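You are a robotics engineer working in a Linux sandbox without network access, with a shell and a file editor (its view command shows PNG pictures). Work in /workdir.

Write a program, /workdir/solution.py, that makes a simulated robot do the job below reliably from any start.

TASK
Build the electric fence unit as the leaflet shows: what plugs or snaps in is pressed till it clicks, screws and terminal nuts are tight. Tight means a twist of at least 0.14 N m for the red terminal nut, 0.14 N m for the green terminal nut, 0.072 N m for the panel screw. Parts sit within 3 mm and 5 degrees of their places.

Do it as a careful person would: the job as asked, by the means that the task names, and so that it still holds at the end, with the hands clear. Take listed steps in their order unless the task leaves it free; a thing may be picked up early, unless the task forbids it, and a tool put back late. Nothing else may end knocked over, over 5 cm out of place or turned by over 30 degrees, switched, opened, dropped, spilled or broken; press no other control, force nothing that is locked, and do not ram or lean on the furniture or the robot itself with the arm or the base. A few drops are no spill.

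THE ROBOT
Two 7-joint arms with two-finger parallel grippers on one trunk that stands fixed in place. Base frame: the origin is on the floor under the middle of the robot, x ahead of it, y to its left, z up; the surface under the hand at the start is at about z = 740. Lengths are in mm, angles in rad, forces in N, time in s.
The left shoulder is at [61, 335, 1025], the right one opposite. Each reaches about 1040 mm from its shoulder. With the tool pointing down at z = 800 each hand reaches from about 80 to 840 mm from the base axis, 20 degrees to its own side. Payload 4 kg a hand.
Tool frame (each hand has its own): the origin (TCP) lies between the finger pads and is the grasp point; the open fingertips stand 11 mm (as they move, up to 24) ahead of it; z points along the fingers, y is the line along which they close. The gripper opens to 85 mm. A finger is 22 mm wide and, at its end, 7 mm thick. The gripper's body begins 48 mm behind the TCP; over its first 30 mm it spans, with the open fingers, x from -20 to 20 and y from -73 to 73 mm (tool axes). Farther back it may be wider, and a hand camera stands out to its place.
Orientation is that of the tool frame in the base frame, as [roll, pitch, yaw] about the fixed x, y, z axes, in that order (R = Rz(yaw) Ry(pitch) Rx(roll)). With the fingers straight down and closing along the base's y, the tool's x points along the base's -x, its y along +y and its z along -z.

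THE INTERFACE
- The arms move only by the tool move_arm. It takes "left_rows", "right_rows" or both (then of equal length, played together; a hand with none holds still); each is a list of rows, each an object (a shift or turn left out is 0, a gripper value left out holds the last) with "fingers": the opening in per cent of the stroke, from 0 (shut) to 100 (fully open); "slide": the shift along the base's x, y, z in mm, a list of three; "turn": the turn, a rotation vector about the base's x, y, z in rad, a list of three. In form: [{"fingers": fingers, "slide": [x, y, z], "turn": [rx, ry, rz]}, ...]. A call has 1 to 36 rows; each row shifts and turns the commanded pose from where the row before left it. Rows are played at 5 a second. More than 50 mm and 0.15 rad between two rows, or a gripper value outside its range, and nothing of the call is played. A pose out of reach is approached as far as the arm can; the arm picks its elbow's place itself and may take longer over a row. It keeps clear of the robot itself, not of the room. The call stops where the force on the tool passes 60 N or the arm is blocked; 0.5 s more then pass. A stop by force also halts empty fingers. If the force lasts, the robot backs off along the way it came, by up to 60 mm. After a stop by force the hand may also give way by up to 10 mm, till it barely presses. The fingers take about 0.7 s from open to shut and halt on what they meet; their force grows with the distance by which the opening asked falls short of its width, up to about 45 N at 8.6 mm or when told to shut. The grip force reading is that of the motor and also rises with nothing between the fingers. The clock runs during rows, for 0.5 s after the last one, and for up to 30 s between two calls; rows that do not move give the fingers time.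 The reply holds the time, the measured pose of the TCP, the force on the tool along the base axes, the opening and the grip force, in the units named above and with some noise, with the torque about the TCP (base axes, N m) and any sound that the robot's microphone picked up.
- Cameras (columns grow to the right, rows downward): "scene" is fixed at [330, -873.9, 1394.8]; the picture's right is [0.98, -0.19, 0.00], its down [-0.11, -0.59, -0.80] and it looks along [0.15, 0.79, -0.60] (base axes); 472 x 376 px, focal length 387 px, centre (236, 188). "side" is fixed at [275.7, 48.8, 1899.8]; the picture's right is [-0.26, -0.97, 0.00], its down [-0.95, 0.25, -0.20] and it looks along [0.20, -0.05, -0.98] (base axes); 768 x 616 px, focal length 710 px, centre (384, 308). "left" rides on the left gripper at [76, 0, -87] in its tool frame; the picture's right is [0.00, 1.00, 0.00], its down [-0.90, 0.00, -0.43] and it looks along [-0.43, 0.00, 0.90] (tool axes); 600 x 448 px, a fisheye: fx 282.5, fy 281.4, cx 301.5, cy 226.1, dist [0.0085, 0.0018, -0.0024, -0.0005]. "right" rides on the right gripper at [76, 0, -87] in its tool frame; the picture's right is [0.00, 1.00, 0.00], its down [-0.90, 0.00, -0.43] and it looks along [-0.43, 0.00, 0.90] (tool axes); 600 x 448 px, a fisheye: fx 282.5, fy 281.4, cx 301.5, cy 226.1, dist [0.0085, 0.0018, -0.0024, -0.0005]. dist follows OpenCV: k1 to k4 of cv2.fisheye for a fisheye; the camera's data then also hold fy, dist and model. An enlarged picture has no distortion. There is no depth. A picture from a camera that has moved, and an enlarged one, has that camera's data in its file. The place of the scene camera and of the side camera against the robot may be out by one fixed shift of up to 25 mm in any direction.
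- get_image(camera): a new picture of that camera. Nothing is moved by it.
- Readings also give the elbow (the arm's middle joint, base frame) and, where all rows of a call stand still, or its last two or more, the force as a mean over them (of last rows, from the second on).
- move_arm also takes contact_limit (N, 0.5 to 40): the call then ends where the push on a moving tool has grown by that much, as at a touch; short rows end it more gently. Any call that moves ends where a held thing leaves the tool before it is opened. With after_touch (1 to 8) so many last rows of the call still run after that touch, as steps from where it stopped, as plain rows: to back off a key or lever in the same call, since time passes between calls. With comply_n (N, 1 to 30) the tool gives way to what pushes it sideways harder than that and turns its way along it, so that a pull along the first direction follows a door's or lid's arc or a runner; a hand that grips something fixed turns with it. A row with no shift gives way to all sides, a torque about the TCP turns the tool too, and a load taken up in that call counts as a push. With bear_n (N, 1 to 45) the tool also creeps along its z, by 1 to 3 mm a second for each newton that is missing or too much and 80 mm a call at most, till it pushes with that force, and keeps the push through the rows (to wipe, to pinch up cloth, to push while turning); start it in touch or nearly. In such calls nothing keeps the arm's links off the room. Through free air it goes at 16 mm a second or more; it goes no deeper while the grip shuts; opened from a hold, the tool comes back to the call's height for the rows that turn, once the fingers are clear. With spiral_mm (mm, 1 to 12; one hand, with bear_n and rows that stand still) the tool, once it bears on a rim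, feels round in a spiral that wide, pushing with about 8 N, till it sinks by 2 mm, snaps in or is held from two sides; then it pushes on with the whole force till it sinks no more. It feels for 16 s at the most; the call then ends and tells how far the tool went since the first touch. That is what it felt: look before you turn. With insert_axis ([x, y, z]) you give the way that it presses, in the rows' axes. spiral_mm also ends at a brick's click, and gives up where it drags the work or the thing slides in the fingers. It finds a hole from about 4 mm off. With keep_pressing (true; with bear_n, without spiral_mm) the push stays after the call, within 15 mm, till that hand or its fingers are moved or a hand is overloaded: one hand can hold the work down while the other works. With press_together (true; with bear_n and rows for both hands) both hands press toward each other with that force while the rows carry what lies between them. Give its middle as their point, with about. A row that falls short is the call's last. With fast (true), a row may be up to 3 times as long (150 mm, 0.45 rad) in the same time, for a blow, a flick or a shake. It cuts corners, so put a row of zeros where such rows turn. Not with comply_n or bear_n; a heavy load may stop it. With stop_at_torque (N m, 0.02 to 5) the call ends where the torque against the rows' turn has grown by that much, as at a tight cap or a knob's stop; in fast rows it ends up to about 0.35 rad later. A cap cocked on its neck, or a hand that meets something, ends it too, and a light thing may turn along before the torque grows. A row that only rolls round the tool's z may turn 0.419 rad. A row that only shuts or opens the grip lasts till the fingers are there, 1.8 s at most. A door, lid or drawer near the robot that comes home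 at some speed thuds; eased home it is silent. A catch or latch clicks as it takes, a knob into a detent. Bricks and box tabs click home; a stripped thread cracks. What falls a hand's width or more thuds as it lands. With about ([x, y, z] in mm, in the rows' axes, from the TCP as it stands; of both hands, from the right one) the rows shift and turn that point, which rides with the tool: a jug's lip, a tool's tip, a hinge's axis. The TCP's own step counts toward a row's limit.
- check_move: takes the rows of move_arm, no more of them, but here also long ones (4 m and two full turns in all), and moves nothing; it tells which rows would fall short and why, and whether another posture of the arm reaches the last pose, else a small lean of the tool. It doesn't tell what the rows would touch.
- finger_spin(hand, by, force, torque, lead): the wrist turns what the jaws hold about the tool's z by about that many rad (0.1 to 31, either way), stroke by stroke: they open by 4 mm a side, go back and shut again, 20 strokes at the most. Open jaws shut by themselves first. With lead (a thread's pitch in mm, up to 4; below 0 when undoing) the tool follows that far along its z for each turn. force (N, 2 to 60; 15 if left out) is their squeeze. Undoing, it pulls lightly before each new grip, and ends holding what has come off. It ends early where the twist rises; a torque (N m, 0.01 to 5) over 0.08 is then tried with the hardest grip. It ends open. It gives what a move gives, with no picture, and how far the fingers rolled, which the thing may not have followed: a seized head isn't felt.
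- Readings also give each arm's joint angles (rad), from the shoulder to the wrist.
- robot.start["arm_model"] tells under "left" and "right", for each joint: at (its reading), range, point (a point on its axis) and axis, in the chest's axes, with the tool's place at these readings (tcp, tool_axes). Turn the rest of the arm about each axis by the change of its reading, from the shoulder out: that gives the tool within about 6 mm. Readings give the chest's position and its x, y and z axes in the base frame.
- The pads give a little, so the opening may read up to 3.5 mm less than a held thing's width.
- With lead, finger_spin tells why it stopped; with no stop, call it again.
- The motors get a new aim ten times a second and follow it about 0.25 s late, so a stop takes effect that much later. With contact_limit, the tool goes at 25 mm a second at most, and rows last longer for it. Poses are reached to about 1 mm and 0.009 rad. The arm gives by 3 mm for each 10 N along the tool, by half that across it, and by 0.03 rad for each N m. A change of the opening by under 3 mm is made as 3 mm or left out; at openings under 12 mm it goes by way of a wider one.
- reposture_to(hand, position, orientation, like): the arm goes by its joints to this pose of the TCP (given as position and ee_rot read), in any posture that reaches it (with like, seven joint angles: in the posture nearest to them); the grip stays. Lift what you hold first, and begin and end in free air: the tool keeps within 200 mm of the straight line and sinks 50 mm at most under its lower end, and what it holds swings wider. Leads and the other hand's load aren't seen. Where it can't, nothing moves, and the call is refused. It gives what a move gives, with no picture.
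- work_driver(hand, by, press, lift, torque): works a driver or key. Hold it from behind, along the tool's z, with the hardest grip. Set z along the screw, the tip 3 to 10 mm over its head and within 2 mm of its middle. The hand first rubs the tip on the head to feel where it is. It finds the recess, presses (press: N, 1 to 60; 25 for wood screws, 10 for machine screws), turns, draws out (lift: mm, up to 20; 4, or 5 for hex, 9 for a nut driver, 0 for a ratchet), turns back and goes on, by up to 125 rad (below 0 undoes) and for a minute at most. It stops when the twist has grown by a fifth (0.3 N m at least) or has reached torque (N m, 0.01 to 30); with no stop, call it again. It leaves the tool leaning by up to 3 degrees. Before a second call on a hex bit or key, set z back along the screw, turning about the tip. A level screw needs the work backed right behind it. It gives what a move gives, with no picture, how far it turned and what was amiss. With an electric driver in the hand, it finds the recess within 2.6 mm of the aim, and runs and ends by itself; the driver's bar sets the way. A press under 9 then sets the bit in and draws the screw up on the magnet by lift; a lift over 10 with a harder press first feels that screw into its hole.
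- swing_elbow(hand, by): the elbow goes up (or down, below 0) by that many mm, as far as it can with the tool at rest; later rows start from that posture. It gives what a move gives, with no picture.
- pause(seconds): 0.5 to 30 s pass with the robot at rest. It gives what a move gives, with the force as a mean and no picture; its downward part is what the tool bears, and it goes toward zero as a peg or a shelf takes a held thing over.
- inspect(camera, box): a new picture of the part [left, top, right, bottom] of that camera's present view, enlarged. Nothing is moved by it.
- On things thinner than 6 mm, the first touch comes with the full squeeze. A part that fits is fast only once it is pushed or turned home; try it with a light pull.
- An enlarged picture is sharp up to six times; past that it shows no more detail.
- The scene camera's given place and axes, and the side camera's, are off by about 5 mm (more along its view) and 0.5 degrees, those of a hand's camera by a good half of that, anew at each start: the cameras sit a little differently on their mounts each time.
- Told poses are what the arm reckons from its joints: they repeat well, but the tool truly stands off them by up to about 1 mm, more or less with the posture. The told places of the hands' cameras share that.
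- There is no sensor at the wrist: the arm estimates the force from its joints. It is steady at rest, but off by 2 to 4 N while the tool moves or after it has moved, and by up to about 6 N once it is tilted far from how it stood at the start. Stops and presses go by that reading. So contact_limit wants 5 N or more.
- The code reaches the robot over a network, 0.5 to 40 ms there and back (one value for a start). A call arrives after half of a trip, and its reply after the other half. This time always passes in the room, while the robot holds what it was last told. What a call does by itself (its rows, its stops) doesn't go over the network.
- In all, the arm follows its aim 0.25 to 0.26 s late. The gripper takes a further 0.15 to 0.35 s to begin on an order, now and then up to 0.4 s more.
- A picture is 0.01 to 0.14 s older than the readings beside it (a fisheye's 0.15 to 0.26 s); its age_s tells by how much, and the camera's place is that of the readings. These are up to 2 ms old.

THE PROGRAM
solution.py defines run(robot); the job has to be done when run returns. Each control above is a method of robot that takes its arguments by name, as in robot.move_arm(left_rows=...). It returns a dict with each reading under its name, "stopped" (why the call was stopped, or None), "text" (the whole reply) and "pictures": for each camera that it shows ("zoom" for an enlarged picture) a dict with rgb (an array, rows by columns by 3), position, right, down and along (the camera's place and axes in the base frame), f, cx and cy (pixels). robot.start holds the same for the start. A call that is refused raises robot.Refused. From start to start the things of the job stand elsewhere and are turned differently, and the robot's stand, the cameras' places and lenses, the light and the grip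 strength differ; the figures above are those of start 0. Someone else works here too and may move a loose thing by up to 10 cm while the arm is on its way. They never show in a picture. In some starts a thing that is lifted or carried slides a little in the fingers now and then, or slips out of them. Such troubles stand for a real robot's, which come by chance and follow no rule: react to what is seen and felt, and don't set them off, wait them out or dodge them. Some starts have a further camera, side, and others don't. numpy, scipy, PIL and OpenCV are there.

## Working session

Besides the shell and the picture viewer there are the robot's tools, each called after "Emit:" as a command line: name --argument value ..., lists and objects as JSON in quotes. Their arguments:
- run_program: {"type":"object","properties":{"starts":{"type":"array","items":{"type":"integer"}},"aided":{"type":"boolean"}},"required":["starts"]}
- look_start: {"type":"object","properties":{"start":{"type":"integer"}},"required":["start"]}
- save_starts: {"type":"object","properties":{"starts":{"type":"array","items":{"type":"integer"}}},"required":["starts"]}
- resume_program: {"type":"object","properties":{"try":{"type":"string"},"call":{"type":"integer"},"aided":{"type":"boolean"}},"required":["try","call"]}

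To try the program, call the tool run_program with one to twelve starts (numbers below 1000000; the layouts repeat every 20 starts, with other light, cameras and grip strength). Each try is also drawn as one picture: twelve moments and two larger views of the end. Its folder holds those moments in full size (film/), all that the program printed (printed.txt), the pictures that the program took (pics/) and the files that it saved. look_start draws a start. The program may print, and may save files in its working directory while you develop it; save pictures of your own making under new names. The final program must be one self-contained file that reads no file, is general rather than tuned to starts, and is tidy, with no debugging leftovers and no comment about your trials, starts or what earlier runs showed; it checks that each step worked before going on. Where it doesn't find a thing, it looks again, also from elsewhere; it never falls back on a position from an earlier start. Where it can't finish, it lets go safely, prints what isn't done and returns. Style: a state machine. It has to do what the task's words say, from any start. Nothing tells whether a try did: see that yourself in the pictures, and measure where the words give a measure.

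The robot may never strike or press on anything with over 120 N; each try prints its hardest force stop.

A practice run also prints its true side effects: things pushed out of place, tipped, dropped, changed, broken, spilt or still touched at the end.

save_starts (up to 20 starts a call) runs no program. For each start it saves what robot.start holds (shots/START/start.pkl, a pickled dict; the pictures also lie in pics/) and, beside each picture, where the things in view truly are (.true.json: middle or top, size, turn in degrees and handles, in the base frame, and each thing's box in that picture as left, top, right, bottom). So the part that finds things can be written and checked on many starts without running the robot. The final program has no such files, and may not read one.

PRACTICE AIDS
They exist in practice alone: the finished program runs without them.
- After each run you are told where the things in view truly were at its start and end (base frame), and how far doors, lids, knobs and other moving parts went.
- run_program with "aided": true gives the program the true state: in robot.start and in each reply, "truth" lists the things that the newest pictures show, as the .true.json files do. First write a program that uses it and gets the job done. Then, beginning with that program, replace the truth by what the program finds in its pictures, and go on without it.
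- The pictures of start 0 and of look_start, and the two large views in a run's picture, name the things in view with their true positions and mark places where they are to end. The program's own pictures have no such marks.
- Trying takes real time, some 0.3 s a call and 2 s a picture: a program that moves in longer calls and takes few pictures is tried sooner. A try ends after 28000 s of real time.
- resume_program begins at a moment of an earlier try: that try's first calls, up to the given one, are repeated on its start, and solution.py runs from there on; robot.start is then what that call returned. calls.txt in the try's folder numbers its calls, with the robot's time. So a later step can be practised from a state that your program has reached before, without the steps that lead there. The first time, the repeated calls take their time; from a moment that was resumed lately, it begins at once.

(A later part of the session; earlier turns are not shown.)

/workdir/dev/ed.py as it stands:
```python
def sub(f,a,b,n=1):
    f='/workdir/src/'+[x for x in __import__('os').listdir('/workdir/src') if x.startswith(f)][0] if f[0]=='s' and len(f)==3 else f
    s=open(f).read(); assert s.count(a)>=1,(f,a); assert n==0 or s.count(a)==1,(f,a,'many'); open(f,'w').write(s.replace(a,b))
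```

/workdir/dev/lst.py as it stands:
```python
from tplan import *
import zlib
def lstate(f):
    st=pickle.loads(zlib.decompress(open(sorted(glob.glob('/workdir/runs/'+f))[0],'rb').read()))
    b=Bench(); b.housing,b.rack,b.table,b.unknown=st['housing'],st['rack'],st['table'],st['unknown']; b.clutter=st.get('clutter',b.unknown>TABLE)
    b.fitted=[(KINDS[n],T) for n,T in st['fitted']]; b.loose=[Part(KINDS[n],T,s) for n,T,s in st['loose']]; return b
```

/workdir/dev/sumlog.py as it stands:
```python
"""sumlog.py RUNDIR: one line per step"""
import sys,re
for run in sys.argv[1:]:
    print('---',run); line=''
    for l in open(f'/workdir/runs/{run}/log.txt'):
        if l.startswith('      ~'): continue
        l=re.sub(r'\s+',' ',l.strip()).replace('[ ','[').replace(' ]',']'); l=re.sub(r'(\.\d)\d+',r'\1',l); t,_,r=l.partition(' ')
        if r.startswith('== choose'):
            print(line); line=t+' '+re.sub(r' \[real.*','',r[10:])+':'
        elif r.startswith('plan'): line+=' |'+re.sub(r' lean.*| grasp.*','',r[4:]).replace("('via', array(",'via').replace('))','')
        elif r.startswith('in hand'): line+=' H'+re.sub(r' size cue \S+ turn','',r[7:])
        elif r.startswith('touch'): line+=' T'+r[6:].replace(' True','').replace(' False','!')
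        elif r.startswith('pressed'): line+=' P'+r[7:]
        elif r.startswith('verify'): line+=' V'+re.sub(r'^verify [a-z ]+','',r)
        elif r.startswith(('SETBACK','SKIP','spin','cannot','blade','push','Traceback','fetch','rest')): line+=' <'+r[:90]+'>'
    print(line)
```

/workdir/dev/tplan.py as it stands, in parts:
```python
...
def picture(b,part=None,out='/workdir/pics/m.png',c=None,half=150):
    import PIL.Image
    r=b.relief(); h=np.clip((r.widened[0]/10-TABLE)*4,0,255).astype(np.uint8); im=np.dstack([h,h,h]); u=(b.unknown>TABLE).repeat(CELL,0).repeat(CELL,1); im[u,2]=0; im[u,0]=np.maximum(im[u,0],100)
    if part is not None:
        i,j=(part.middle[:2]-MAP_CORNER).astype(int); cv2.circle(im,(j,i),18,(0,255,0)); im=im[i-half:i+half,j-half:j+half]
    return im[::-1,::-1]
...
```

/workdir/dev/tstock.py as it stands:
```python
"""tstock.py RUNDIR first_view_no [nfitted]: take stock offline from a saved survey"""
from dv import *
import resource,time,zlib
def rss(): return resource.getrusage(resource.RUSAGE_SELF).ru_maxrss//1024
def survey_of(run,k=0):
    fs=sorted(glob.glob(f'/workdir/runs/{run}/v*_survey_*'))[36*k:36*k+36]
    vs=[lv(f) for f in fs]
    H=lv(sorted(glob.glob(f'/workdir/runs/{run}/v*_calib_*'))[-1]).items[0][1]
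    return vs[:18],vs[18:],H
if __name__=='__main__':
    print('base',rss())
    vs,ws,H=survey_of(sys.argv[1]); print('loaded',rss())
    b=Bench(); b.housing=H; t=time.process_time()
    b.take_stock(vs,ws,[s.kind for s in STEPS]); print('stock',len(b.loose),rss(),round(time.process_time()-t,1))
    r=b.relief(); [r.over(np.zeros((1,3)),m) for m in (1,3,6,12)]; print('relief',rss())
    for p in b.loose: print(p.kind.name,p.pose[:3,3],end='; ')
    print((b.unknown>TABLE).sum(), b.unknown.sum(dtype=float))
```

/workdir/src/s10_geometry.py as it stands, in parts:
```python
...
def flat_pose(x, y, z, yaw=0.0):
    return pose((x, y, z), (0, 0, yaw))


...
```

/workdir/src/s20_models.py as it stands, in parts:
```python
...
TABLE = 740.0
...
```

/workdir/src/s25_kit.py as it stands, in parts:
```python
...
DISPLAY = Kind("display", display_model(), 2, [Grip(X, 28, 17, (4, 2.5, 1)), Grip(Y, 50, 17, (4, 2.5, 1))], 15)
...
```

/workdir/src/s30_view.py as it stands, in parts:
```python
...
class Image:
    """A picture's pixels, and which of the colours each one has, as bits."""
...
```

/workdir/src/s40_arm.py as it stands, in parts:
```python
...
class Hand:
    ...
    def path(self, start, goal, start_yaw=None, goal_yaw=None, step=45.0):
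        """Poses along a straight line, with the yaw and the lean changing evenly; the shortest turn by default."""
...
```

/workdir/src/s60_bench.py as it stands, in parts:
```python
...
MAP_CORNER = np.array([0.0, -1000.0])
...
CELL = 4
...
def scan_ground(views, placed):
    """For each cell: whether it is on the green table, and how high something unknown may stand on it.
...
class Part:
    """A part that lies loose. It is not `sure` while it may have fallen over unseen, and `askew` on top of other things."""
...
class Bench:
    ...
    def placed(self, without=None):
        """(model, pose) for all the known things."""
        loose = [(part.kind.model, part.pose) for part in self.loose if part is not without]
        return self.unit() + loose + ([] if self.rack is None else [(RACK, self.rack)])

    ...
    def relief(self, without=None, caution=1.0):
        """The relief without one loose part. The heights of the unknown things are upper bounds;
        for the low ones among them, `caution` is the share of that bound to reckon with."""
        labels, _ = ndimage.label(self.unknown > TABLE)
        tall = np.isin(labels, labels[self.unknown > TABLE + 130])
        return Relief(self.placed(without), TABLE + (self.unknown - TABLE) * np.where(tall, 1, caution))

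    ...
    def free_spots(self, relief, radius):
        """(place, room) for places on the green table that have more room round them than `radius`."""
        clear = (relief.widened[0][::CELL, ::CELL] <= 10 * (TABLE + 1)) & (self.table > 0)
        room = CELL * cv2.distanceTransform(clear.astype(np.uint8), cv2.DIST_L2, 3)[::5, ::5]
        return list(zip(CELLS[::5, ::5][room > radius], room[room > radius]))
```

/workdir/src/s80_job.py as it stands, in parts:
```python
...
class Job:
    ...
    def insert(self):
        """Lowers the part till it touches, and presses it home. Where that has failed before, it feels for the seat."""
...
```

```bash
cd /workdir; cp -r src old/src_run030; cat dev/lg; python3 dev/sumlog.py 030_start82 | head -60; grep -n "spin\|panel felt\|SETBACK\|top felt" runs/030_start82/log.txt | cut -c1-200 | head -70
```

```text
#!/bin/bash
# lg RUN t0 t1 [all]: log lines between two sim times
python3 - "$@" <<'PY'
import sys,re
r,t0,t1=sys.argv[1],float(sys.argv[2]),float(sys.argv[3]); al=len(sys.argv)>4
t=0
for l in open(f'/workdir/runs/{r}/log.txt'):
    m=re.match(r'\s*~?([\d.]+) ',l)
    if m: t=float(m.group(1))
    if t0<=t<=t1 and (al or not l.startswith('      ~')): print(re.sub(r"'truth': \[.*\]\}\]",'',l.rstrip())[:210])
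PY
--- 030_start82

97 transformer: | right direct cost 5.9 H [0.2 -0.4 0.5] raw 1.0 [-0.2 0.1 0.0] 0.9 0.8 T-1.1 P 0 -1.2 0 [-0.1 0.6 -1.1] V[0.4 0.1 -0.3] [-0.4 -0.4 0.0] 0.8
151 capacitor: | right direct cost 4.9 H [0.7 0.1 -0.3] raw -0.6 [-0.0 0.1 -0.2] 0.8 0.8 T0.1 P 0 0.1 0 [0.7 0.6 0.1] V[0.3 0.7 0.5] [-0.0 0.1 0.0] 0.8
188 battery: | left direct cost 0.7 H [0.2 -0.2 -0.4] raw -0.7 [-0.0 -0.0 -0.0] 0.9 0.9 T-1.6 P 0 -1.7 0 [0.6 -0.2 -1.7] V[0.3 0.3 -0.2] [-0.0 0.0 -0.1] 0.9
232 board: | left direct cost 0.4 H [-0.4 -0.0 -0.5] raw -0.8 [0.0 0.0 -0.0] 0.8 0.8 T-0.3 P 0 -0.4 0 [-0.0 0.3 -0.4] V[0.2 0.5 -0.8] [0.0 -0.0 -0.2] 0.8
267 siren: | right direct cost 6.3 H [-0.4 -0.1 -0.4] raw -1.0 [0.2 0.6 0.1] 0.9 0.9 T-0.2 V[0.5 -0.4 -0.7] [0.0 0.1 -0.] 0.9
303 relay: <blade 19.1> | right via [422. 2.] tilt 0 cost 4.5 H [0.2 0.3 -0.5] raw -2.6 [0.7 -1.2 0.1] 1.0 1.0 T-0.6 <rest 0 score 0.8 edges 1037 z 0.6 worth 4.7> <rest 0 score 0.8 edges 1010 z 0.6 worth 4.7> <rest 0 score 0.7 edges 1039 z 0.5 worth 4.3> <rest 0 score 0.7 edges 1011 z 0.5 worth 4.4> <rest 36 score 0.3 edges 907 z 0.8 worth 2.1> <rest 36 score 0.3 edges 1077 z 0.2 worth 1.9> <rest 36 score 0.3 edges 939 z 0.1 worth 2.1> <rest 36 score 0.3 edges 941 z 0.5 worth 2.1> <rest 90 score 0.5 edges 1214 z 1.0 worth 3.1> <rest 90 score 0.5 edges 1245 z 1.5 worth 2.9> <rest 90 score 0.5 edges 1262 z 1.5 worth 3.0> <rest 90 score 0.5 edges 1215 z 0.7 worth 3.0> <rest 90 score 0.4 edges 1259 z 1.1 worth 2.9> <rest 90 score 0.5 edges 1243 z 1.6 worth 3.0> <rest 90 score 0.5 edges 1242 z 1.8 worth 2.9> <rest 90 score 0.3 edges 1193 z 0.4 worth 1.9> <rest 180 score 0.5 edges 1450 z 1.8 worth 2.8> <rest 180 score 0.4 edges 1421 z 1.8 worth 2.7> <rest 180 score 0.2 edges 1385 z 0.4 worth 1.3> <rest 180 score 0.4 edges 1417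 z 1.4 worth 2.5> <blade 17.6> | left direct cost 0.9 H [-0.2 -0.3 -0.5] raw -1.9 [-0.6 0.2 0.4] 0.9 0.9 T6.8! P 0 0.3 1 [0.7 -0.5 0.3] V[0.1 0.0 0.] [0.7 -0.2 -0.4] 0.9
405 red fuse: | right direct cost 2.0 H [0.3 0.2 -0.4] raw -2.2 [0.5 -0.1 -0.1] 0.9 0.9 T5.8! P 0 -0.9 1 [0.5 0.0 -0.8] V[0.4 0.1 0.] [-0.1 -0.1 0.1] 0.9
445 yellow fuse: | right direct cost 0.8 H [0.3 -0.2 -0.5] raw -2.6 [1.1 -0.0 -0.0] 0.9 0.9 T6.2! P 0 -0.4 1 [0.6 0.1 -0.4] V[0.4 0.3 0.] [-0.1 0.0 -0.0] 0.7
479 panel: | left direct cost 1.0 H [0.3 0.0 -0.6] raw -0.7 [0.1 -0. -0.0] 0.8 0.8 T-0.1 P 0 -0.1 0 [0.9 0.3 -0.1] V[0.6 0.6 -0.0] [0.0 -0.0 -0.1] 0.8
520 screw: | left direct cost 3.0 H [0.5 0.0 -0.1] raw 0.3 [-2.3 1.0 -0.1] 0.9 0.1 T1.0 P 0 1.0 0 [-0.3 -0.5 1.0] <spin 0.1 15.8 15.9 over home 3.3 None> <spin 0.1 13.6 29.5 over home 2.6 None> <spin 0.1 7.4 36.9 over home 1.9 the twist at the wrist rose to the torque asked for> <spin 0.1 0.0 36.9 over home 2.9 the twist at the wrist rose to the torque asked for> V[-0.9 -0.3 0.] [0.0 0.0 0.] 0.9
803 screw: | left direct cost 1.0 H [0.2 -0.1 -0.0] raw 0.9 [0.3 0.9 0.0] 0.9 0.2 T-0.0! P 0 -0.1 0 [0.1 -0.4 -0.1] <spin 0.1 15.3 15.4 over home 3.1 None> <SETBACK the fingers do not reach the panel beside the screw> <SETBACK the fingers do not reach the panel beside the screw> <SETBACK the fingers do not reach the panel beside the screw> <SETBACK the fingers do not reach the panel beside the screw> <spin 0.1 9.3 24.7 over home 0.9 None> <SETBACK the fingers do not reach the panel beside the screw> <SETBACK the fingers do not reach the panel beside the screw> <spin 0.1 10.5 35.3 over home 0.9 None> <SETBACK the fingers do not reach the panel beside the screw> <SETBACK the fingers do not reach the panel beside the screw> <SETBACK the fingers do not reach the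 panel beside the screw> <SETBACK the fingers do not reach the panel beside the screw> <SETBACK the fingers do not reach the panel beside the screw> <spin 0.1 0.6 35.9 over home 1.7 the twist at the wrist rose to the torque asked for> <spin 0.1 0.0 36.0 over home 1.6 the twist at the wrist rose to the torque asked for> V[0.0 -0.4 0.] [0.0 -0.0 0.] 0.9
1218 red rocker: | right direct cost 1.9 <SETBACK the red rocker is no longer where it was>
1240 red rocker: <rest 0 score 0.7 edges 1315 z 0.3 worth 4.4> <rest 0 score 0.7 edges 1315 z 0.3 worth 4.4> <rest 0 score 0.7 edges 1313 z 0.3 worth 4.4> <rest 0 score 0.2 edges 1295 z 0.2 worth 1.5> <rest 79 score 0.2 edges 1317 z 0.4 worth 1.1> <rest 79 score 0.2 edges 1521 z 0.6 worth 1.4> <rest 79 score 0.1 edges 1332 z 0.3 worth 1.0> <rest 79 score 0.2 edges 1290 z 0.1 worth 1.2> <rest 79 score 0.1 edges 1484 z 0.3 worth 1.1> <rest 79 score 0.1 edges 1459 z 0.2 worth 1.0> <rest 79 score 0.1 edges 1278 z 0.1 worth 0.9> <rest 79 score 0.1 edges 1331 z 0.3 worth 0.8> <rest 180 score 0.1 edges 1566 z 0.1 worth 0.7> <rest 180 score 0.0 edges 1539 z 0.5 worth 0.5> <rest 180 score 0.0 edges 1504 z 0.7 worth 0.5> <rest 180 score 0.0 edges 1514 z 1.1 worth 0.5> | right direct cost 1.9 H [-0.2 0.0 0.0] raw 0.1 [-0.5 0.3 0.5] 0.8 0.4 T0.5 P 0 0.2 0 [-0.0 0.3 0.2] P 28 -0.8 1 [-0.2 0.1 -0.7] V[0.4 0.1 0.] [-0.1 -0.2 0.1] 0.9
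1296 black rocker: | right direct cost 1.2 H [0.6 -0.2 0.5] raw 1.7 [0.3 0.0 0.4] 0.9 0.9 T-0.2 P 0 -0.3 0 [-0.4 -0.3 -0.2] P 28 -0.4 0 [-0.4 -0.3 -0.3] P 36 -0.4 0 [-0.4 -0.3 -0.3] H [-0.0 0.1 0.2] raw 1.0 [-0.0 0.0 -0.0] 0.9 0.8 <pushed -0.1 1> V[-0.2 0.0 0.] [0.3 0.0 -0.0] 0.8
1350 black rocker: | right direct cost 0.9 H [0.2 -0.3 0.3] raw 0.9 [-0.0 0.2 0.0] 0.9 0.9 T0.2 P 0 -0.1 0 [0.2 0.4 -0.1] P 28 -0.3 1 [0.3 0.3 -0.3] V[0.1 -0.3 0.] [0.0 -0.1 0.0] 0.7
1386 black rocker: | right direct cost 0.8 H [0.4 0.3 -0.2] raw -0.4 [-0.2 0.0 0.7] 0.9 0.9 T0.8 P 0 -0.2 1 [0.1 0.4 -0.2] V[-0.0 -0.2 0.] [-0.1 0.1 0.2] 0.8
1418 knob: | right direct cost 0.5 H [0.5 -0.2 -0.6] raw -1.8 [-0. -0.6 0.1] 0.8 0.8 T1.5! P 0 1.1 0 [0.5 0.5 1.0] P 28 -0.5 1 [0.2 0.4 -0.5] V[0.0 0.2 0.] [0.2 -0.0 -0.] 0.9
1451 lamp: | right direct cost 0.3 H [-0.5 -0.1 0.2] raw 0.4 [0.6 0.1 -1.7] 0.8 0.8 T10.2! P 0 0.2 1 [0.3 0.0 0.2] V[-0.0 -0.0 -0.] [0.0 -0.0 0.] 0.8
1480 display: | right via [442. 2.] tilt 0 cost 0.4 H [0.1 -0.7 -0.3] raw -0.7 [-0.0 0.6 0.0] 0.9 0.9 T5.2! <rest 0 score 0.3 edges 1362 z 0.0 worth 1.8> <rest 0 score 0.2 edges 1425 z 0.2 worth 1.6> <rest 0 score 0.2 edges 1433 z 0.2 worth 1.3> <rest 0 score 0.1 edges 1425 z 0.1 worth 0.6> <rest 75 score 0.1 edges 1576 z 0.1 worth 0.6> <rest 75 score 0.0 edges 1658 z 0.3 worth 0.5> <rest 75 score 0.0 edges 1767 z 0.0 worth 0.3> <rest 75 score 0.0 edges 1665 z 0.2 worth 0.5> <rest 75 score 0.2 edges 1547 z 0.1 worth 1.3> <rest 75 score 0.1 edges 1563 z 0.1 worth 0.9> <rest 75 score 0.1 edges 1574 z 0.1 worth 1.0> <rest 75 score 0.0 edges 1770 z 0.1 worth 0.6> <rest 180 score 0.2 edges 1748 z 0.4 worth 1.4> <rest 180 score 0.1 edges 1739 z 0.2 worth 1.1> <rest 180 score 0.1 edges 1773 z 0.0 worth 1.0> <rest 180 score 0.0 edges 1771 z 0.1 worth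 0.5> | right via [439.9 -55.9] tilt 16 rough cost 0.2 H [0.7 0.1 0.0] raw 0.3 [-0.3 -0.3 0.1] 0.9 0.9 T-2.6 <rest 0 score 0.8 edges 1524 z 0.1 worth 5.4> <rest 0 score 0.3 edges 1473 z 0.0 worth 2.1> <rest 0 score 0.4 edges 1535 z 0.2 worth 2.7> <rest 0 score 0.1 edges 1537 z 0.3 worth 0.7> <rest 75 score 0.1 edges 1826 z 0.2 worth 0.6> <rest 75 score 0.1 edges 1871 z 0.2 worth 0.7> <rest 75 score 0.1 edges 1872 z 0.5 worth 0.7> <rest 75 score 0.0 edges 1808 z 0.1 worth 0.4> <rest 75 score 0.2 edges 1659 z 0.4 worth 1.5> <rest 75 score 0.1 edges 1571 z 0.0 worth 0.8> <rest 75 score 0.2 edges 1624 z 0.0 worth 1.4> <rest 75 score 0.1 edges 1667 z 0.3 worth 1.1> <rest 180 score 0.2 edges 1783 z 0.1 worth 1.7> <rest 180 score 0.1 edges 1755 z 0.0 worth 1.2> <rest 180 score 0.2 edges 1833 z 0.2 worth 1.2> <rest 180 score 0.1 edges 1859 z 0.4 worth 0.7> | left direct cost 1.7 H [-0.0 -0.9 -0.7] raw -1.5 [0.1 -0.3 -0.1] 0.9 0.9 T2.2 P 0 2.0 0 [0.3 -0.0 1.9] P 28 1.0 1 [-0.1 -0.2 0.9] V[0.0 0.2 0.2] [0.4 -0.0 -0.0] 0.9
1637 red nut: | right direct cost 1.7 H [0.3 -0.4 -0.1] raw -0.4 [-0.3 -0.1 -0.6] 0.9 0.9 T-0.7 P 0 -0.8 0 [-1.1 0.1 -0.7] <spin 0.3 15.3 15.4 over home 4.0 None> <spin 0.3 15.3 30.7 over home 0.9 None> <spin 0.3 7.0 37.8 over home 0.1 the twist at the wrist rose to the torque asked for> <spin 0.3 0.0 37.8 over home -0.5 the twist at the wrist rose to the torque asked for> V[-0.4 0.0 -0.] [-0.2 -0.2 0.] 0.8
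1907 green nut: | right direct cost 1.7 H [0.5 -0.4 -0.2] raw -0.7 [-0.2 0.0 0.3] 0.8 0.8 T-0.3 P 0 -0.3 0 [-0.0 -0. -0.3] <spin 0.3 15.3 15.4 over home 4.3 None> <spin 0.3 15.3 30.7 over home 1.3 None> <spin 0.3 7.1 37.9 over home -0.8 the twist at the wrist rose to the torque asked for> <spin 0.3 0.0 37.9 over home 0.2 the twist at the wrist rose to the torque asked for> V[0.3 0.2 -0.] [0.0 -0.1 0.] 0.8
2168 [real 3621 cpu 170 MB 501]:
507:556   panel felt 2.1
513:621   spin 0.105 15.882 15.9 over home 3.3 None
520:633   panel felt 2.1
525:696   spin 0.105 13.614 29.5 over home 2.6 None
534:712   panel felt 2.0
539:774   spin 0.105 7.418 36.9 over home 1.9 the twist at the wrist rose to the torque asked for
548:783   panel felt 2.0
553:797   spin 0.105 0.035 36.9 over home 2.9 the twist at the wrist rose to the torque asked for
604:841   panel felt 0.8
610:906   spin 0.105 15.359 15.4 over home 3.1 None
619:919 SETBACK the fingers do not reach the panel beside the screw
629:927 SETBACK the fingers do not reach the panel beside the screw
640:936 SETBACK the fingers do not reach the panel beside the screw
650:944 SETBACK the fingers do not reach the panel beside the screw
660:953   panel felt 0.8
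665:1027   spin 0.105 9.355 24.7 over home 0.9 None
671:1033 SETBACK the fingers do not reach the panel beside the screw
681:1041 SETBACK the fingers do not reach the panel beside the screw
692:1051   panel felt 0.7
697:1119   spin 0.105 10.559 35.3 over home 0.9 None
704:1127 SETBACK the fingers do not reach the panel beside the screw
717:1140 SETBACK the fingers do not reach the panel beside the screw
727:1148 SETBACK the fingers do not reach the panel beside the screw
737:1156 SETBACK the fingers do not reach the panel beside the screw
750:1168 SETBACK the fingers do not reach the panel beside the screw
760:1176   panel felt 0.6
765:1193   spin 0.105 0.646 35.9 over home 1.7 the twist at the wrist rose to the torque asked for
771:1199   panel felt 0.7
776:1213   spin 0.105 0.035 36.0 over home 1.6 the twist at the wrist rose to the torque asked for
797:1229 SETBACK the red rocker is no longer where it was
926:1344   top felt 1.7
1275:1755   spin 0.3 15.359 15.4 over home 4.0 None
1286:1831   spin 0.3 15.359 30.7 over home 0.9 None
1296:1883   spin 0.3 7.051 37.8 over home 0.1 the twist at the wrist rose to the torque asked for
1305:1901   spin 0.3 0.035 37.8 over home -0.5 the twist at the wrist rose to the torque asked for
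1361:2016   spin 0.3 15.359 15.4 over home 4.3 None
1371:2089   spin 0.3 15.359 30.7 over home 1.3 None
1381:2142   spin 0.3 7.156 37.9 over home -0.8 the twist at the wrist rose to the torque asked for
1392:2162   spin 0.3 0.035 37.9 over home 0.2 the twist at the wrist rose to the torque asked for
```

View /workdir/runs/030_start77/film.png

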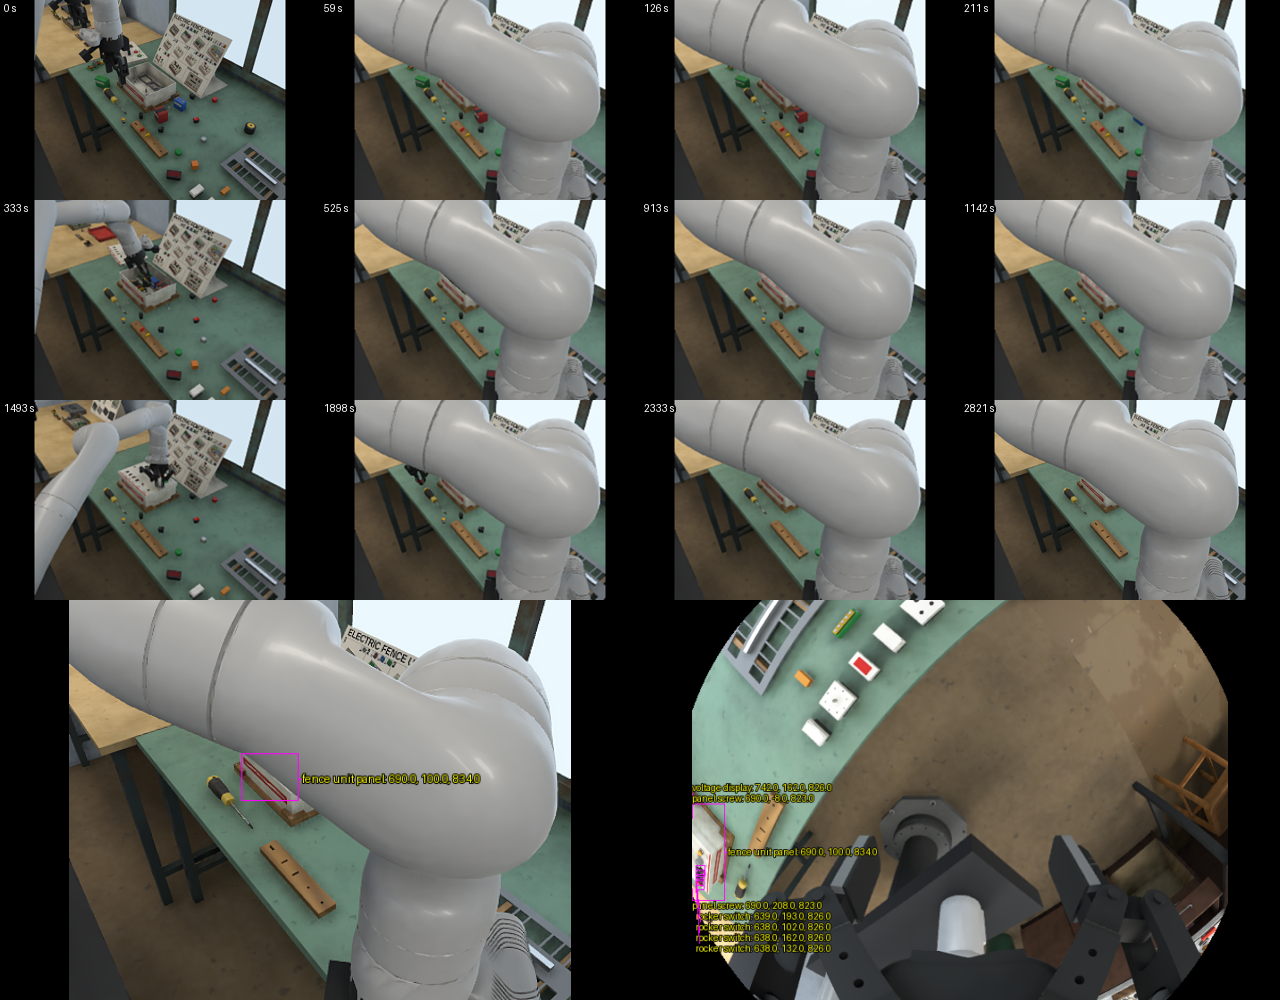

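```bash
cd /workdir && cat dev/sumlog.py; dev/lg 030_start82 830 960 all | cut -c1-260
```

```text
"""sumlog.py RUNDIR: one line per step"""
import sys,re
for run in sys.argv[1:]:
    print('---',run); line=''
    for l in open(f'/workdir/runs/{run}/log.txt'):
        if l.startswith('      ~'): continue
        l=re.sub(r'\s+',' ',l.strip()).replace('[ ','[').replace(' ]',']'); l=re.sub(r'(\.\d)\d+',r'\1',l); t,_,r=l.partition(' ')
        if r.startswith('== choose'):
            print(line); line=t+' '+re.sub(r' \[real.*','',r[10:])+':'
        elif r.startswith('plan'): line+=' |'+re.sub(r' lean.*| grasp.*','',r[4:]).replace("('via', array(",'via').replace('))','')
        elif r.startswith('in hand'): line+=' H'+re.sub(r' size cue \S+ turn','',r[7:])
        elif r.startswith('touch'): line+=' T'+r[6:].replace(' True','').replace(' False','!')
        elif r.startswith('pressed'): line+=' P'+r[7:]
        elif r.startswith('verify'): line+=' V'+re.sub(r'^verify [a-z ]+','',r)
        elif r.startswith(('SETBACK','SKIP','spin','cannot','blade','push','Traceback','fetch','rest')): line+=' <'+r[:90]+'>'
    print(line)
      ~831.1 l [641.5 -58.  856.2] F [-1.1  2.7  6.5] w 8.8 tw 0.1 q [ 0.6  1.1 -0.1  0.6  0.1  1.4 -0.1]
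831   pressed 0 -0.1 0 [ 0.13 -0.4  -0.1 ]
831 == release screw
      ~832.7 l [641.5 -57.9 856. ] F [0.6 0.5 0.7] w 14.5 tw 0.1 q [ 0.6  1.1 -0.1  0.6  0.1  1.4 -0.1]
      ~834.0 l [641.2 -57.9 887.2] F [1.  0.  1.3] w 14.5 tw 0.1 q [ 0.6  1.1 -0.1  0.5  0.1  1.5 -0.1]
834 == secure screw
834 == tighten screw
      ~835.2 l [641.5 -58.4 894.7] F [0.7 1.5 0.9] w 17.6 tw -0.0 q [ 0.6  1.2 -0.2  0.4  0.1  1.6 -0. ]
835   parent [-0.3   0.43  0.44] -0.07 0.89
835 == straddle screw
      ~836.9 l [641.  -57.  895.6] F [0.3 0.2 1.2] w 17.6 tw 0.0 q [ 0.6  1.2 -0.1  0.4  0.1  1.6 -0. ]
      ~840.8 l [640.7 -56.8 851.2] F [1.  0.9 1.6] w 17.6 tw -0.0 q [ 0.6  1.2 -0.1  0.5  0.1  1.5 -0. ] {'stopped': "stopped in row 15 (left hand): the force on the tool changed by as much as was asked; the co
841   panel felt 0.8
      ~841.5 l [641.5 -57.  854.9] F [0.4 1.1 1. ] w 17.6 tw -0.0 q [ 0.6  1.2 -0.1  0.5  0.1  1.5 -0. ]
      ~842.7 l [641.  -57.9 854.8] F [-0.3  0.3  1.5] w 8.8 tw -0.0 q [ 0.6  1.2 -0.1  0.5  0.1  1.5 -0. ]
      ~844.4 l [641.1 -57.9 854.8] F [-1.2  1.4  6.4] w 8.8 tw -0.0 q [ 0.6  1.2 -0.1  0.5  0.1  1.5 -0. ]
844 == turn screw
      ~905.5 l [640.1 -57.6 853.5] F [ 1.2  1.5 -0.5] w 14.5 tw -2.8 q [ 0.5  1.2 -0.4  0.5  0.4  1.5  2.7] {'fingers rolled': 15.359, 'strokes': 6}
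906   spin 0.105 15.359 15.4 over home 3.1 None
      ~906.7 l [640.1 -57.6 853.6] F [ 1.1  1.5 -0.5] w 17.6 tw -2.8 q [ 0.5  1.2 -0.4  0.5  0.4  1.5  2.7]
      ~911.5 l [639.6 -57.7 868.9] F [1.1 1.5 1.9] w 17.6 tw 0.0 q [ 0.6  1.1 -0.   0.5  0.   1.5  0. ]
      ~912.3 l [639.7 -57.1 868.2] F [1.9 0.8 1. ] w 17.6 tw -0.0 q [ 0.6  1.1 -0.   0.5  0.   1.5  0. ] {'left hand out of reach, approached as far as the arm can': 'row 1'}
912 == straddle screw
      ~913.7 l [641.  -58.3 868. ] F [1.4 0.3 0.4] w 17.6 tw 0.0 q [ 0.6  1.2 -0.   0.5  0.   1.5 -0. ]
      ~915.0 l [641.4 -57.2 868.4] F [1.  0.1 0.6] w 17.6 tw -0.0 q [ 0.6  1.2 -0.   0.5  0.   1.5  0. ]
      ~916.4 l [640.3 -57.  868.4] F [0.7 0.6 0.6] w 17.6 tw -0.0 q [ 0.6  1.1 -0.   0.5  0.   1.5  0. ]
      ~918.9 l [641.7 -57.6 850.8] F [-0.8  1.3  5.6] w 17.6 tw 0.0 q [ 0.6  1.2 -0.   0.5  0.   1.5  0. ]
919 SETBACK the fingers do not reach the panel beside the screw
919 == recover screw
      ~920.3 l [641.7 -57.6 850.8] F [-0.8  1.2  5.8] w 17.6 tw 0.0 q [ 0.6  1.2 -0.   0.5  0.   1.5  0. ]
      ~921.8 l [641.5 -57.4 897.3] F [2.2 0.8 0.5] w 17.6 tw -0.0 q [ 0.6  1.2 -0.   0.4  0.   1.6  0. ]
922 == secure screw
922 == tighten screw
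      ~923.0 l [640.6 -57.5 894.3] F [ 1.1 -0.8  0.6] w 17.6 tw 0.0 q [ 0.6  1.2 -0.   0.4  0.   1.6  0. ]
923   parent [-0.15  0.27  0.33] -0.09 0.89
923 == straddle screw
      ~927.0 l [641.  -57.7 851.2] F [-0.4  1.7  5. ] w 17.6 tw 0.0 q [ 0.6  1.2 -0.   0.5  0.   1.5  0. ]
927 SETBACK the fingers do not reach the panel beside the screw
927 == recover screw
      ~928.3 l [641.  -57.7 851.2] F [-0.4  1.8  5.1] w 17.6 tw 0.0 q [ 0.6  1.2 -0.   0.5  0.   1.5  0. ]
      ~929.9 l [641.4 -58.  897.9] F [ 1.  -0.1 -0.5] w 17.6 tw 0.0 q [ 0.6  1.2 -0.   0.4  0.   1.6  0. ]
930 == secure screw
930 == tighten screw
      ~931.0 l [640.4 -57.6 894.5] F [ 0.5  0.3 -0.2] w 17.6 tw -0.0 q [ 0.6  1.1 -0.   0.4  0.   1.6  0. ]
931   parent [0.41 0.14 0.51] -0.11 0.89
931 == straddle screw
      ~932.8 l [641.9 -57.5 894.5] F [0.6 1.1 0.3] w 17.6 tw 0.0 q [ 0.6  1.2 -0.   0.4  0.   1.6  0. ]
      ~936.3 l [640.9 -57.5 851. ] F [0.1 1.4 4.4] w 17.6 tw 0.0 q [ 0.6  1.2 -0.   0.5  0.   1.5  0. ]
936 SETBACK the fingers do not reach the panel beside the screw
936 == recover screw
      ~937.7 l [640.9 -57.5 851. ] F [0.1 1.4 4.6] w 17.6 tw 0.0 q [ 0.6  1.2 -0.   0.5  0.   1.5  0. ]
      ~939.2 l [641.  -57.7 897.6] F [0.2 0.3 0.9] w 17.6 tw 0.0 q [ 0.6  1.2 -0.   0.4  0.   1.6  0. ]
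939 == secure screw
939 == tighten screw
      ~940.5 l [640.9 -57.5 894. ] F [0.8 1.6 0.4] w 17.6 tw -0.0 q [ 0.6  1.2 -0.   0.4  0.   1.6  0. ]
940   parent [-0.51  0.58  0.15] 0.04 0.84
940 == straddle screw
      ~944.5 l [641.8 -58.2 850.9] F [1.5 1.6 4.7] w 17.6 tw -0.0 q [ 0.6  1.2 -0.   0.5  0.   1.5  0. ]
944 SETBACK the fingers do not reach the panel beside the screw
944 == recover screw
      ~945.8 l [641.8 -58.2 850.9] F [1.5 1.5 4.7] w 17.6 tw -0.0 q [ 0.6  1.2 -0.   0.5  0.   1.5  0. ]
      ~947.5 l [641.2 -57.9 897.7] F [0.7 1.1 0.3] w 17.6 tw -0.0 q [ 0.6  1.2 -0.   0.4  0.   1.6  0. ]
948 == secure screw
948 == tighten screw
      ~948.7 l [641.2 -57.9 894.8] F [0.8 1.7 0.6] w 17.6 tw 0.0 q [ 0.6  1.2 -0.   0.4  0.   1.6  0. ]
949   parent [0.19 0.03 0.46] -0.1 0.88
949 == straddle screw
      ~953.0 l [640.9 -56.9 851.2] F [-0.3  1.5  0.9] w 17.6 tw 0.0 q [ 0.6  1.2 -0.   0.5  0.   1.4 -0. ] {'stopped': "stopped in row 15 (left hand): the force on the tool changed by as much as was asked; the 
953   panel felt 0.8
      ~953.8 l [641.1 -57.1 852.2] F [0.8 0.7 0.2] w 17.6 tw 0.0 q [ 0.6  1.1 -0.   0.5  0.   1.4 -0. ]
      ~954.9 l [640.8 -57.6 852.3] F [-0.4 -0.6  0.6] w 8.8 tw 0.0 q [ 0.6  1.1 -0.   0.5  0.   1.4 -0. ]
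955 == turn screw
```

```bash
cd /workdir && for s in 66 72 74 77 81 68 83 85 90; do echo "== $s"; grep -h "spin 0.[01]\|panel felt\|SETBACK the fingers do\|SETBACK the screw\|== choose screw" runs/030_start$s/log.txt | sed -e 's/the twist at the wrist rose.*/TW/; s/SETBACK the fingers do not reach.*/NOREACH/; s/panel felt/pf/; s/over home/oh/; s/None//; s/== choose screw.*/\n/' | awk '{$1="";printf "%s |",$0}'; echo; done
```

```text
== 66
 | | pf 1.3 | spin 0.105 15.708 15.7 oh 3.8 | NOREACH | pf 1.6 | spin 0.105 6.946 22.7 oh 1.6 TW | pf 1.6 | spin 0.105 14.329 37.0 oh 1.9 TW | pf 1.4 | spin 0.086 0.035 37.0 oh 2.3 TW | | | pf 1.6 | spin 0.105 15.533 15.5 oh 4.2 | pf 1.6 | spin 0.105 15.533 31.1 oh 1.8 | pf 1.6 | spin 0.105 10.367 41.4 oh 1.7 TW | pf 1.8 | spin 0.105 7.365 48.8 oh 2.2 TW | pf 1.6 | spin 0.086 1.222 50.0 oh 2.3 TW | pf 1.7 | spin 0.086 0.052 50.1 oh 2.7 TW |
== 72
 | | pf 2.4 | spin 0.105 15.882 15.9 oh 5.3 | pf 2.2 | spin 0.105 12.881 28.8 oh 2.5 | pf 2.4 | spin 0.105 8.622 37.4 oh 2.6 TW | pf 2.4 | spin 0.105 0.297 37.7 oh 3.5 TW | pf 2.1 | spin 0.086 0.035 37.7 oh 3.4 TW | | | pf 1.7 | spin 0.105 15.533 15.5 oh 4.0 | pf 1.8 | spin 0.105 6.336 21.9 oh 1.7 TW | pf 1.5 | spin 0.105 13.945 35.8 oh 1.9 | pf 1.6 | spin 0.105 0.663 36.5 oh 2.8 TW | pf 1.8 | spin 0.086 0.035 36.5 oh 2.6 TW |
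== 74
 | | pf 1.3 | spin 0.105 15.359 15.4 oh 4.5 | pf 1.3 | spin 0.105 8.604 24.0 oh 1.6 | pf 1.3 | spin 0.105 12.706 36.7 oh 1.6 TW | pf 1.1 | spin 0.105 0.017 36.7 oh 2.3 TW | | | NOREACH | pf 1.6 | spin 0.105 15.359 15.4 oh 4.0 | pf 1.6 | spin 0.105 8.971 24.3 oh 2.0 | pf 1.7 | spin 0.105 12.235 36.6 oh 1.6 TW | pf 1.5 | spin 0.105 0.035 36.6 oh 2.4 TW |
== 77
 | | pf 1.9 | spin 0.105 15.708 15.7 oh 4.6 | pf 1.9 | spin 0.105 15.708 31.4 oh 2.0 | pf 1.7 | spin 0.105 8.186 39.6 oh 2.2 TW | pf 1.8 | spin 0.105 0.384 40.0 oh 2.8 TW | pf 1.9 | spin 0.086 0.384 40.4 oh 2.6 TW | pf 1.8 | spin 0.086 0.297 40.7 oh 2.7 TW | pf 1.8 | spin 0.086 0.384 41.1 oh 2.4 TW | NOREACH | pf 1.8 | spin 0.086 0.384 41.4 oh 2.8 TW | SETBACK the screw is not yet tight | pf 1.6 | spin 0.086 0.384 41.8 oh 2.3 TW | pf 1.7 | spin 0.086 0.384 42.2 oh 2.2 TW | pf 1.5 | spin 0.086 0.384 42.6 oh 2.3 TW | pf 1.7 | spin 0.086 0.384 43.0 oh 2.5 TW | pf 1.5 | spin 0.086 0.384 43.4 oh 2.3 TW | NOREACH | pf 1.5 | spin 0.086 0.384 43.7 oh 2.2 TW | pf 1.5 | spin 0.086 0.384 44.1 oh 2.2 TW | pf 1.5 | spin 0.086 0.384 44.5 oh 2.3 TW | SETBACK the screw is not yet tight | pf 1.7 | spin 0.086 0.384 44.9 oh 2.4 TW | pf 1.6 | spin 0.086 1.257 46.1 oh 2.5 TW | NOREACH | pf 1.4 | spin 0.086 0.419 46.6 oh 2.8 TW | pf 1.4 | spin 0.086 0.908 47.5 oh 2.5 TW | pf 1.4 | spin 0.086 0.925 48.4 oh 2.5 TW | pf 1.5 | spin 0.086 1.239 49.6 oh 2.3 TW | NOREACH | pf 1.6 | spin 0.086 4.276 53.9 oh 2.4 TW | pf 1.5 | spin 0.086 0.017 53.9 oh 2.6 TW | | | pf 2.2 | spin 0.105 15.359 15.4 oh 4.1 | pf 2.1 | spin 0.105 15.359 30.7 oh 2.6 | pf 2.0 | spin 0.105 6.981 37.7 oh 2.7 TW | pf 2.2 | spin 0.105 7.086 44.8 oh 2.4 TW | pf 2.1 | spin 0.086 0.384 45.2 oh 3.4 TW | NOREACH | pf 2.5 | spin 0.086 0.384 45.6 oh 2.6 TW | pf 2.2 | spin 0.086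 0.384 45.9 oh 3.2 TW | pf 2.4 | spin 0.086 0.803 46.7 oh 2.3 TW | SETBACK the screw is not yet tight | pf 1.7 | spin 0.086 0.035 46.8 oh 2.8 TW |
== 81
 | | pf 2.2 | spin 0.105 15.882 15.9 oh 5.6 | pf 2.5 | spin 0.105 12.584 28.5 oh 2.5 | pf 2.4 | spin 0.105 8.308 36.8 oh 3.0 TW | pf 2.5 | spin 0.105 0.209 37.0 oh 3.6 TW | pf 2.7 | spin 0.086 0.209 37.2 oh 3.6 TW | pf 2.5 | spin 0.086 0.035 37.2 oh 3.4 TW | | | NOREACH | pf 1.0 | spin 0.105 15.533 15.5 oh 3.1 | NOREACH | pf 1.4 | spin 0.105 13.84 29.4 oh 2.0 | pf 1.3 | spin 0.105 8.29 37.7 oh 1.8 TW | NOREACH | pf 1.0 | spin 0.105 4.695 42.4 oh 1.4 TW | pf 1.1 | spin 0.086 0.541 42.9 oh 1.7 TW | NOREACH | pf 1.4 | spin 0.086 1.292 44.2 oh 1.6 TW | pf 1.3 | spin 0.086 1.536 45.7 oh 1.8 TW | pf 1.4 | spin 0.086 1.71 47.4 oh 2.4 TW | SETBACK the screw is not yet tight | pf 1.4 | spin 0.086 0.035 47.5 oh 2.7 TW |
== 68
 | | pf 2.1 | spin 0.105 15.708 15.7 oh 4.4 | pf 2.2 | spin 0.105 15.708 31.4 oh 2.3 | pf 2.0 | spin 0.105 6.301 37.7 oh 2.4 TW | pf 2.0 | spin 0.105 0.192 37.9 oh 2.9 TW | pf 1.9 | spin 0.086 0.035 37.9 oh 2.6 TW | | | NOREACH | NOREACH | pf 1.7 | spin 0.105 15.359 15.4 oh 4.4 | pf 1.7 | spin 0.105 13.666 29.0 oh 1.9 | pf 1.7 | spin 0.105 8.325 37.3 oh 1.8 TW | pf 1.8 | spin 0.105 5.969 43.3 oh 2.1 TW | NOREACH | NOREACH | pf 1.7 | spin 0.086 0.035 43.4 oh 2.7 TW |
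== 83
 | | pf 1.4 | spin 0.105 15.708 15.7 oh 3.5 | pf 1.5 | spin 0.105 8.238 23.9 oh 1.5 | NOREACH | pf 1.9 | spin 0.105 13.614 37.6 oh 2.4 TW | pf 1.9 | spin 0.105 3.368 40.9 oh 2.7 TW | pf 2.0 | spin 0.086 3.159 44.1 oh 2.5 TW | pf 1.7 | spin 0.086 0.559 44.6 oh 2.2 TW | pf 1.9 | spin 0.086 1.536 46.2 oh 2.2 TW | pf 1.8 | spin 0.086 0.035 46.2 oh 3.1 TW | | | pf 1.3 | spin 0.105 16.057 16.1 oh 3.5 | pf 1.5 | spin 0.105 16.057 32.1 oh 1.5 | pf 1.4 | spin 0.105 6.859 39.0 oh 1.7 TW | pf 1.3 | spin 0.105 3.718 42.7 oh 2.2 TW | pf 1.2 | spin 0.086 1.012 43.7 oh 2.4 TW | pf 1.6 | spin 0.086 0.035 43.7 oh 2.3 TW |
== 85
 | | pf 2.1 | spin 0.105 15.359 15.4 oh 5.5 | pf 2.0 | spin 0.105 13.945 29.3 oh 2.4 | pf 1.9 | spin 0.105 7.837 37.1 oh 2.5 TW | pf 2.2 | spin 0.105 0.035 37.2 oh 3.2 TW | | | pf 1.8 | spin 0.105 16.057 16.1 oh 4.9 | pf 1.9 | spin 0.105 15.359 31.4 oh 2.1 | pf 1.9 | spin 0.105 5.515 36.9 oh 2.1 TW | pf 2.0 | spin 0.105 0.035 37.0 oh 3.0 TW |
== 90
 | | pf 1.6 | spin 0.105 15.533 15.5 oh 3.9 | pf 1.6 | spin 0.105 12.392 27.9 oh 1.5 | pf 1.8 | spin 0.105 8.343 36.3 oh 1.6 TW | pf 1.5 | spin 0.105 0.559 36.8 oh 2.3 TW | pf 1.3 | spin 0.086 0.035 36.9 oh 2.8 TW | | | pf 1.4 | spin 0.105 15.708 15.7 oh 3.0 | pf 1.4 | spin 0.105 15.533 31.2 oh 2.2 | pf 1.4 | spin 0.105 9.495 40.7 oh 1.6 TW | pf 1.3 | spin 0.105 9.512 50.2 oh 1.8 TW | pf 1.4 | spin 0.086 0.035 50.3 oh 2.5 TW |
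```

```bash
cd /workdir && sed -i "s/'Traceback','fetch','rest'/'Traceback','fetch','made'/" dev/sumlog.py && ls runs/030_start82 | grep display; python3 - <<'E'
import sys; sys.path.insert(0,'/workdir/dev')
from lst import *
import PIL.Image
b=lstate('030_start82/state_1480*')
p=Part(DISPLAY,flat_pose(442,2,740),True); b.loose.append(p)
im=cv2.resize(picture(b,p,half=120),(600,600),interpolation=0)
fs=sorted(glob.glob('/workdir/runs/030_start82/v*_slant_display*'))[:2]
PIL.Image.fromarray(np.hstack([im]+[cv2.resize(lv(f).rgb,(600,600)) for f in fs])).save('/workdir/pics/m.png')
E
```

```text
v223_sight_display.vw
v224_hover_display.vw
v225_held_display.vw
v226_slant_display.vw
v227_slant_display.vw
v228_slant_display.vw
v229_sight_display.vw
v230_hidden_display.vw
v231_held_display.vw
v232_slant_display.vw
v233_slant_display.vw
v234_slant_display.vw
v235_sight_display.vw
v236_hover_display.vw
v237_held_display.vw
v238_parent_display.vw
v239_parent_display.vw
v240_parent_display.vw
v241_parent_display.vw
v242_verify_display.vw
```

View /workdir/pics/m.png

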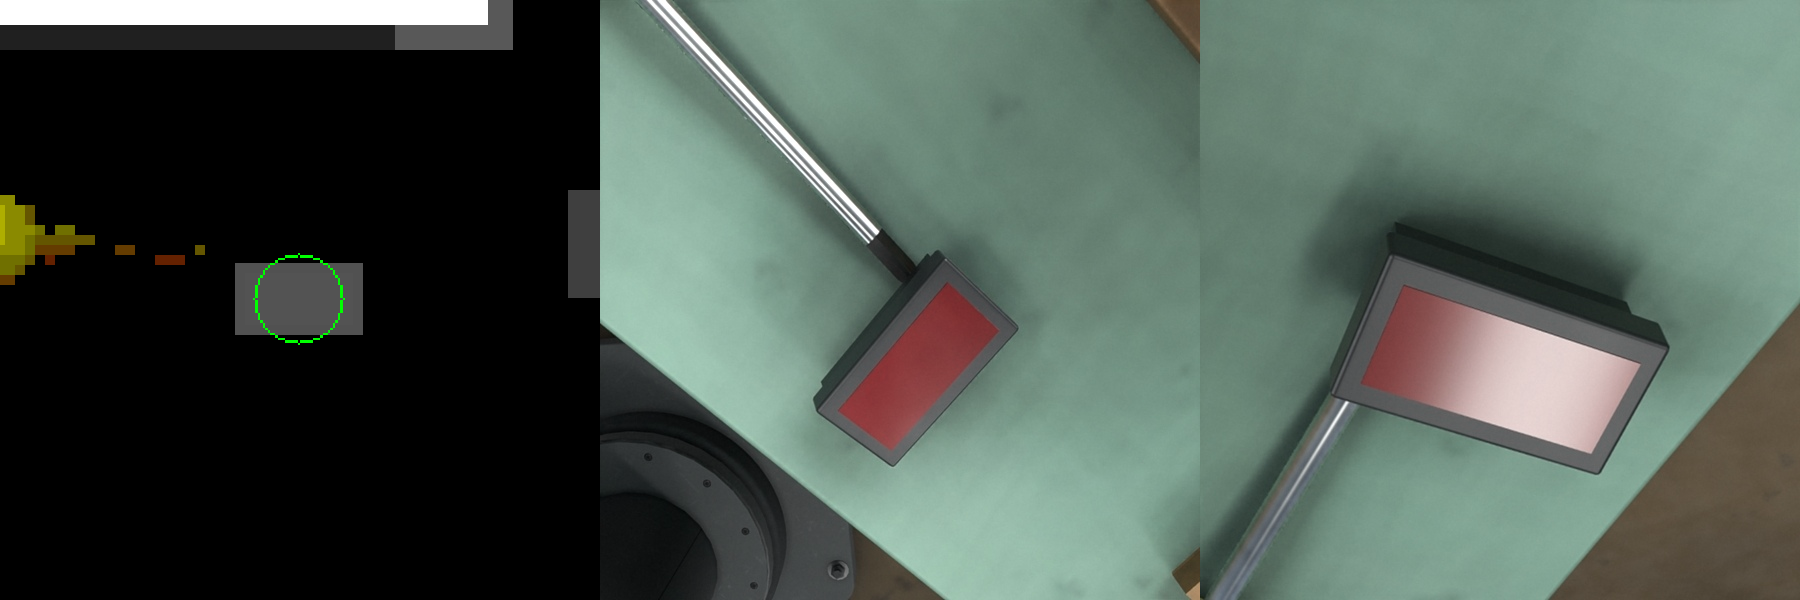

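```bash
cd /workdir && cat > /tmp/e.py <<'E'
import sys; sys.path.insert(0,'/workdir/dev')
from ed import sub
sub('s60','''    """For each cell: whether it is on the green table, and how high something unknown may stand on it.
    An unknown thing is what shows in the pictures, is none of the placed things, and that no view sees past."""''',
'''    """For each cell: whether it is bare green table, and how high something unknown may stand on it. An unknown
    thing is what shows in the pictures, is none of the placed things, and that no view sees past."""''')
sub('s60','''        heights[filled] = TABLE + (1.1 * z + 4 if z < 115 else 300)
''','''        heights[filled] = TABLE + (1.1 * z + 4 if z < 115 else 300)
        if z <= 10:
            table[strange >= np.maximum(past, 2)] = 0
''')
E
python3 /tmp/e.py; cat > dev/x18.py <<'E'
from tfind import *
import PIL.Image,zlib
from lst import lstate
ims=[]
for s in map(int,sys.argv[1:]):
    vs,ws,H=survey_of(f'030_start{s}'); b=lstate(f'030_start{s}/state_*_00.z')
    b.table,b.unknown=scan_ground(vs+ws,b.placed())
    r=b.relief(); h=np.clip((r.widened[0][::4,::4]/10-TABLE)*4,0,255).astype(np.uint8)
    im=np.dstack([h,h,h]); im[b.table==0,0]=200; im[b.unknown>TABLE,2]=255
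    for sp,room in b.free_spots(r,39): i,j=((sp-MAP_CORNER)//CELL).astype(int); im[i,j]=(0,255,0)
    ims.append(cv2.resize(im[60:290,80:420][::-1,::-1],None,fx=2,fy=2,interpolation=0))
PIL.Image.fromarray(np.vstack([np.hstack(ims[i:i+2]) for i in range(0,len(ims),2)])).save('/workdir/pics/m.png')
E
python3 dev/x18.py 82 66 72 83 85 90
```

```text
(no output)
```

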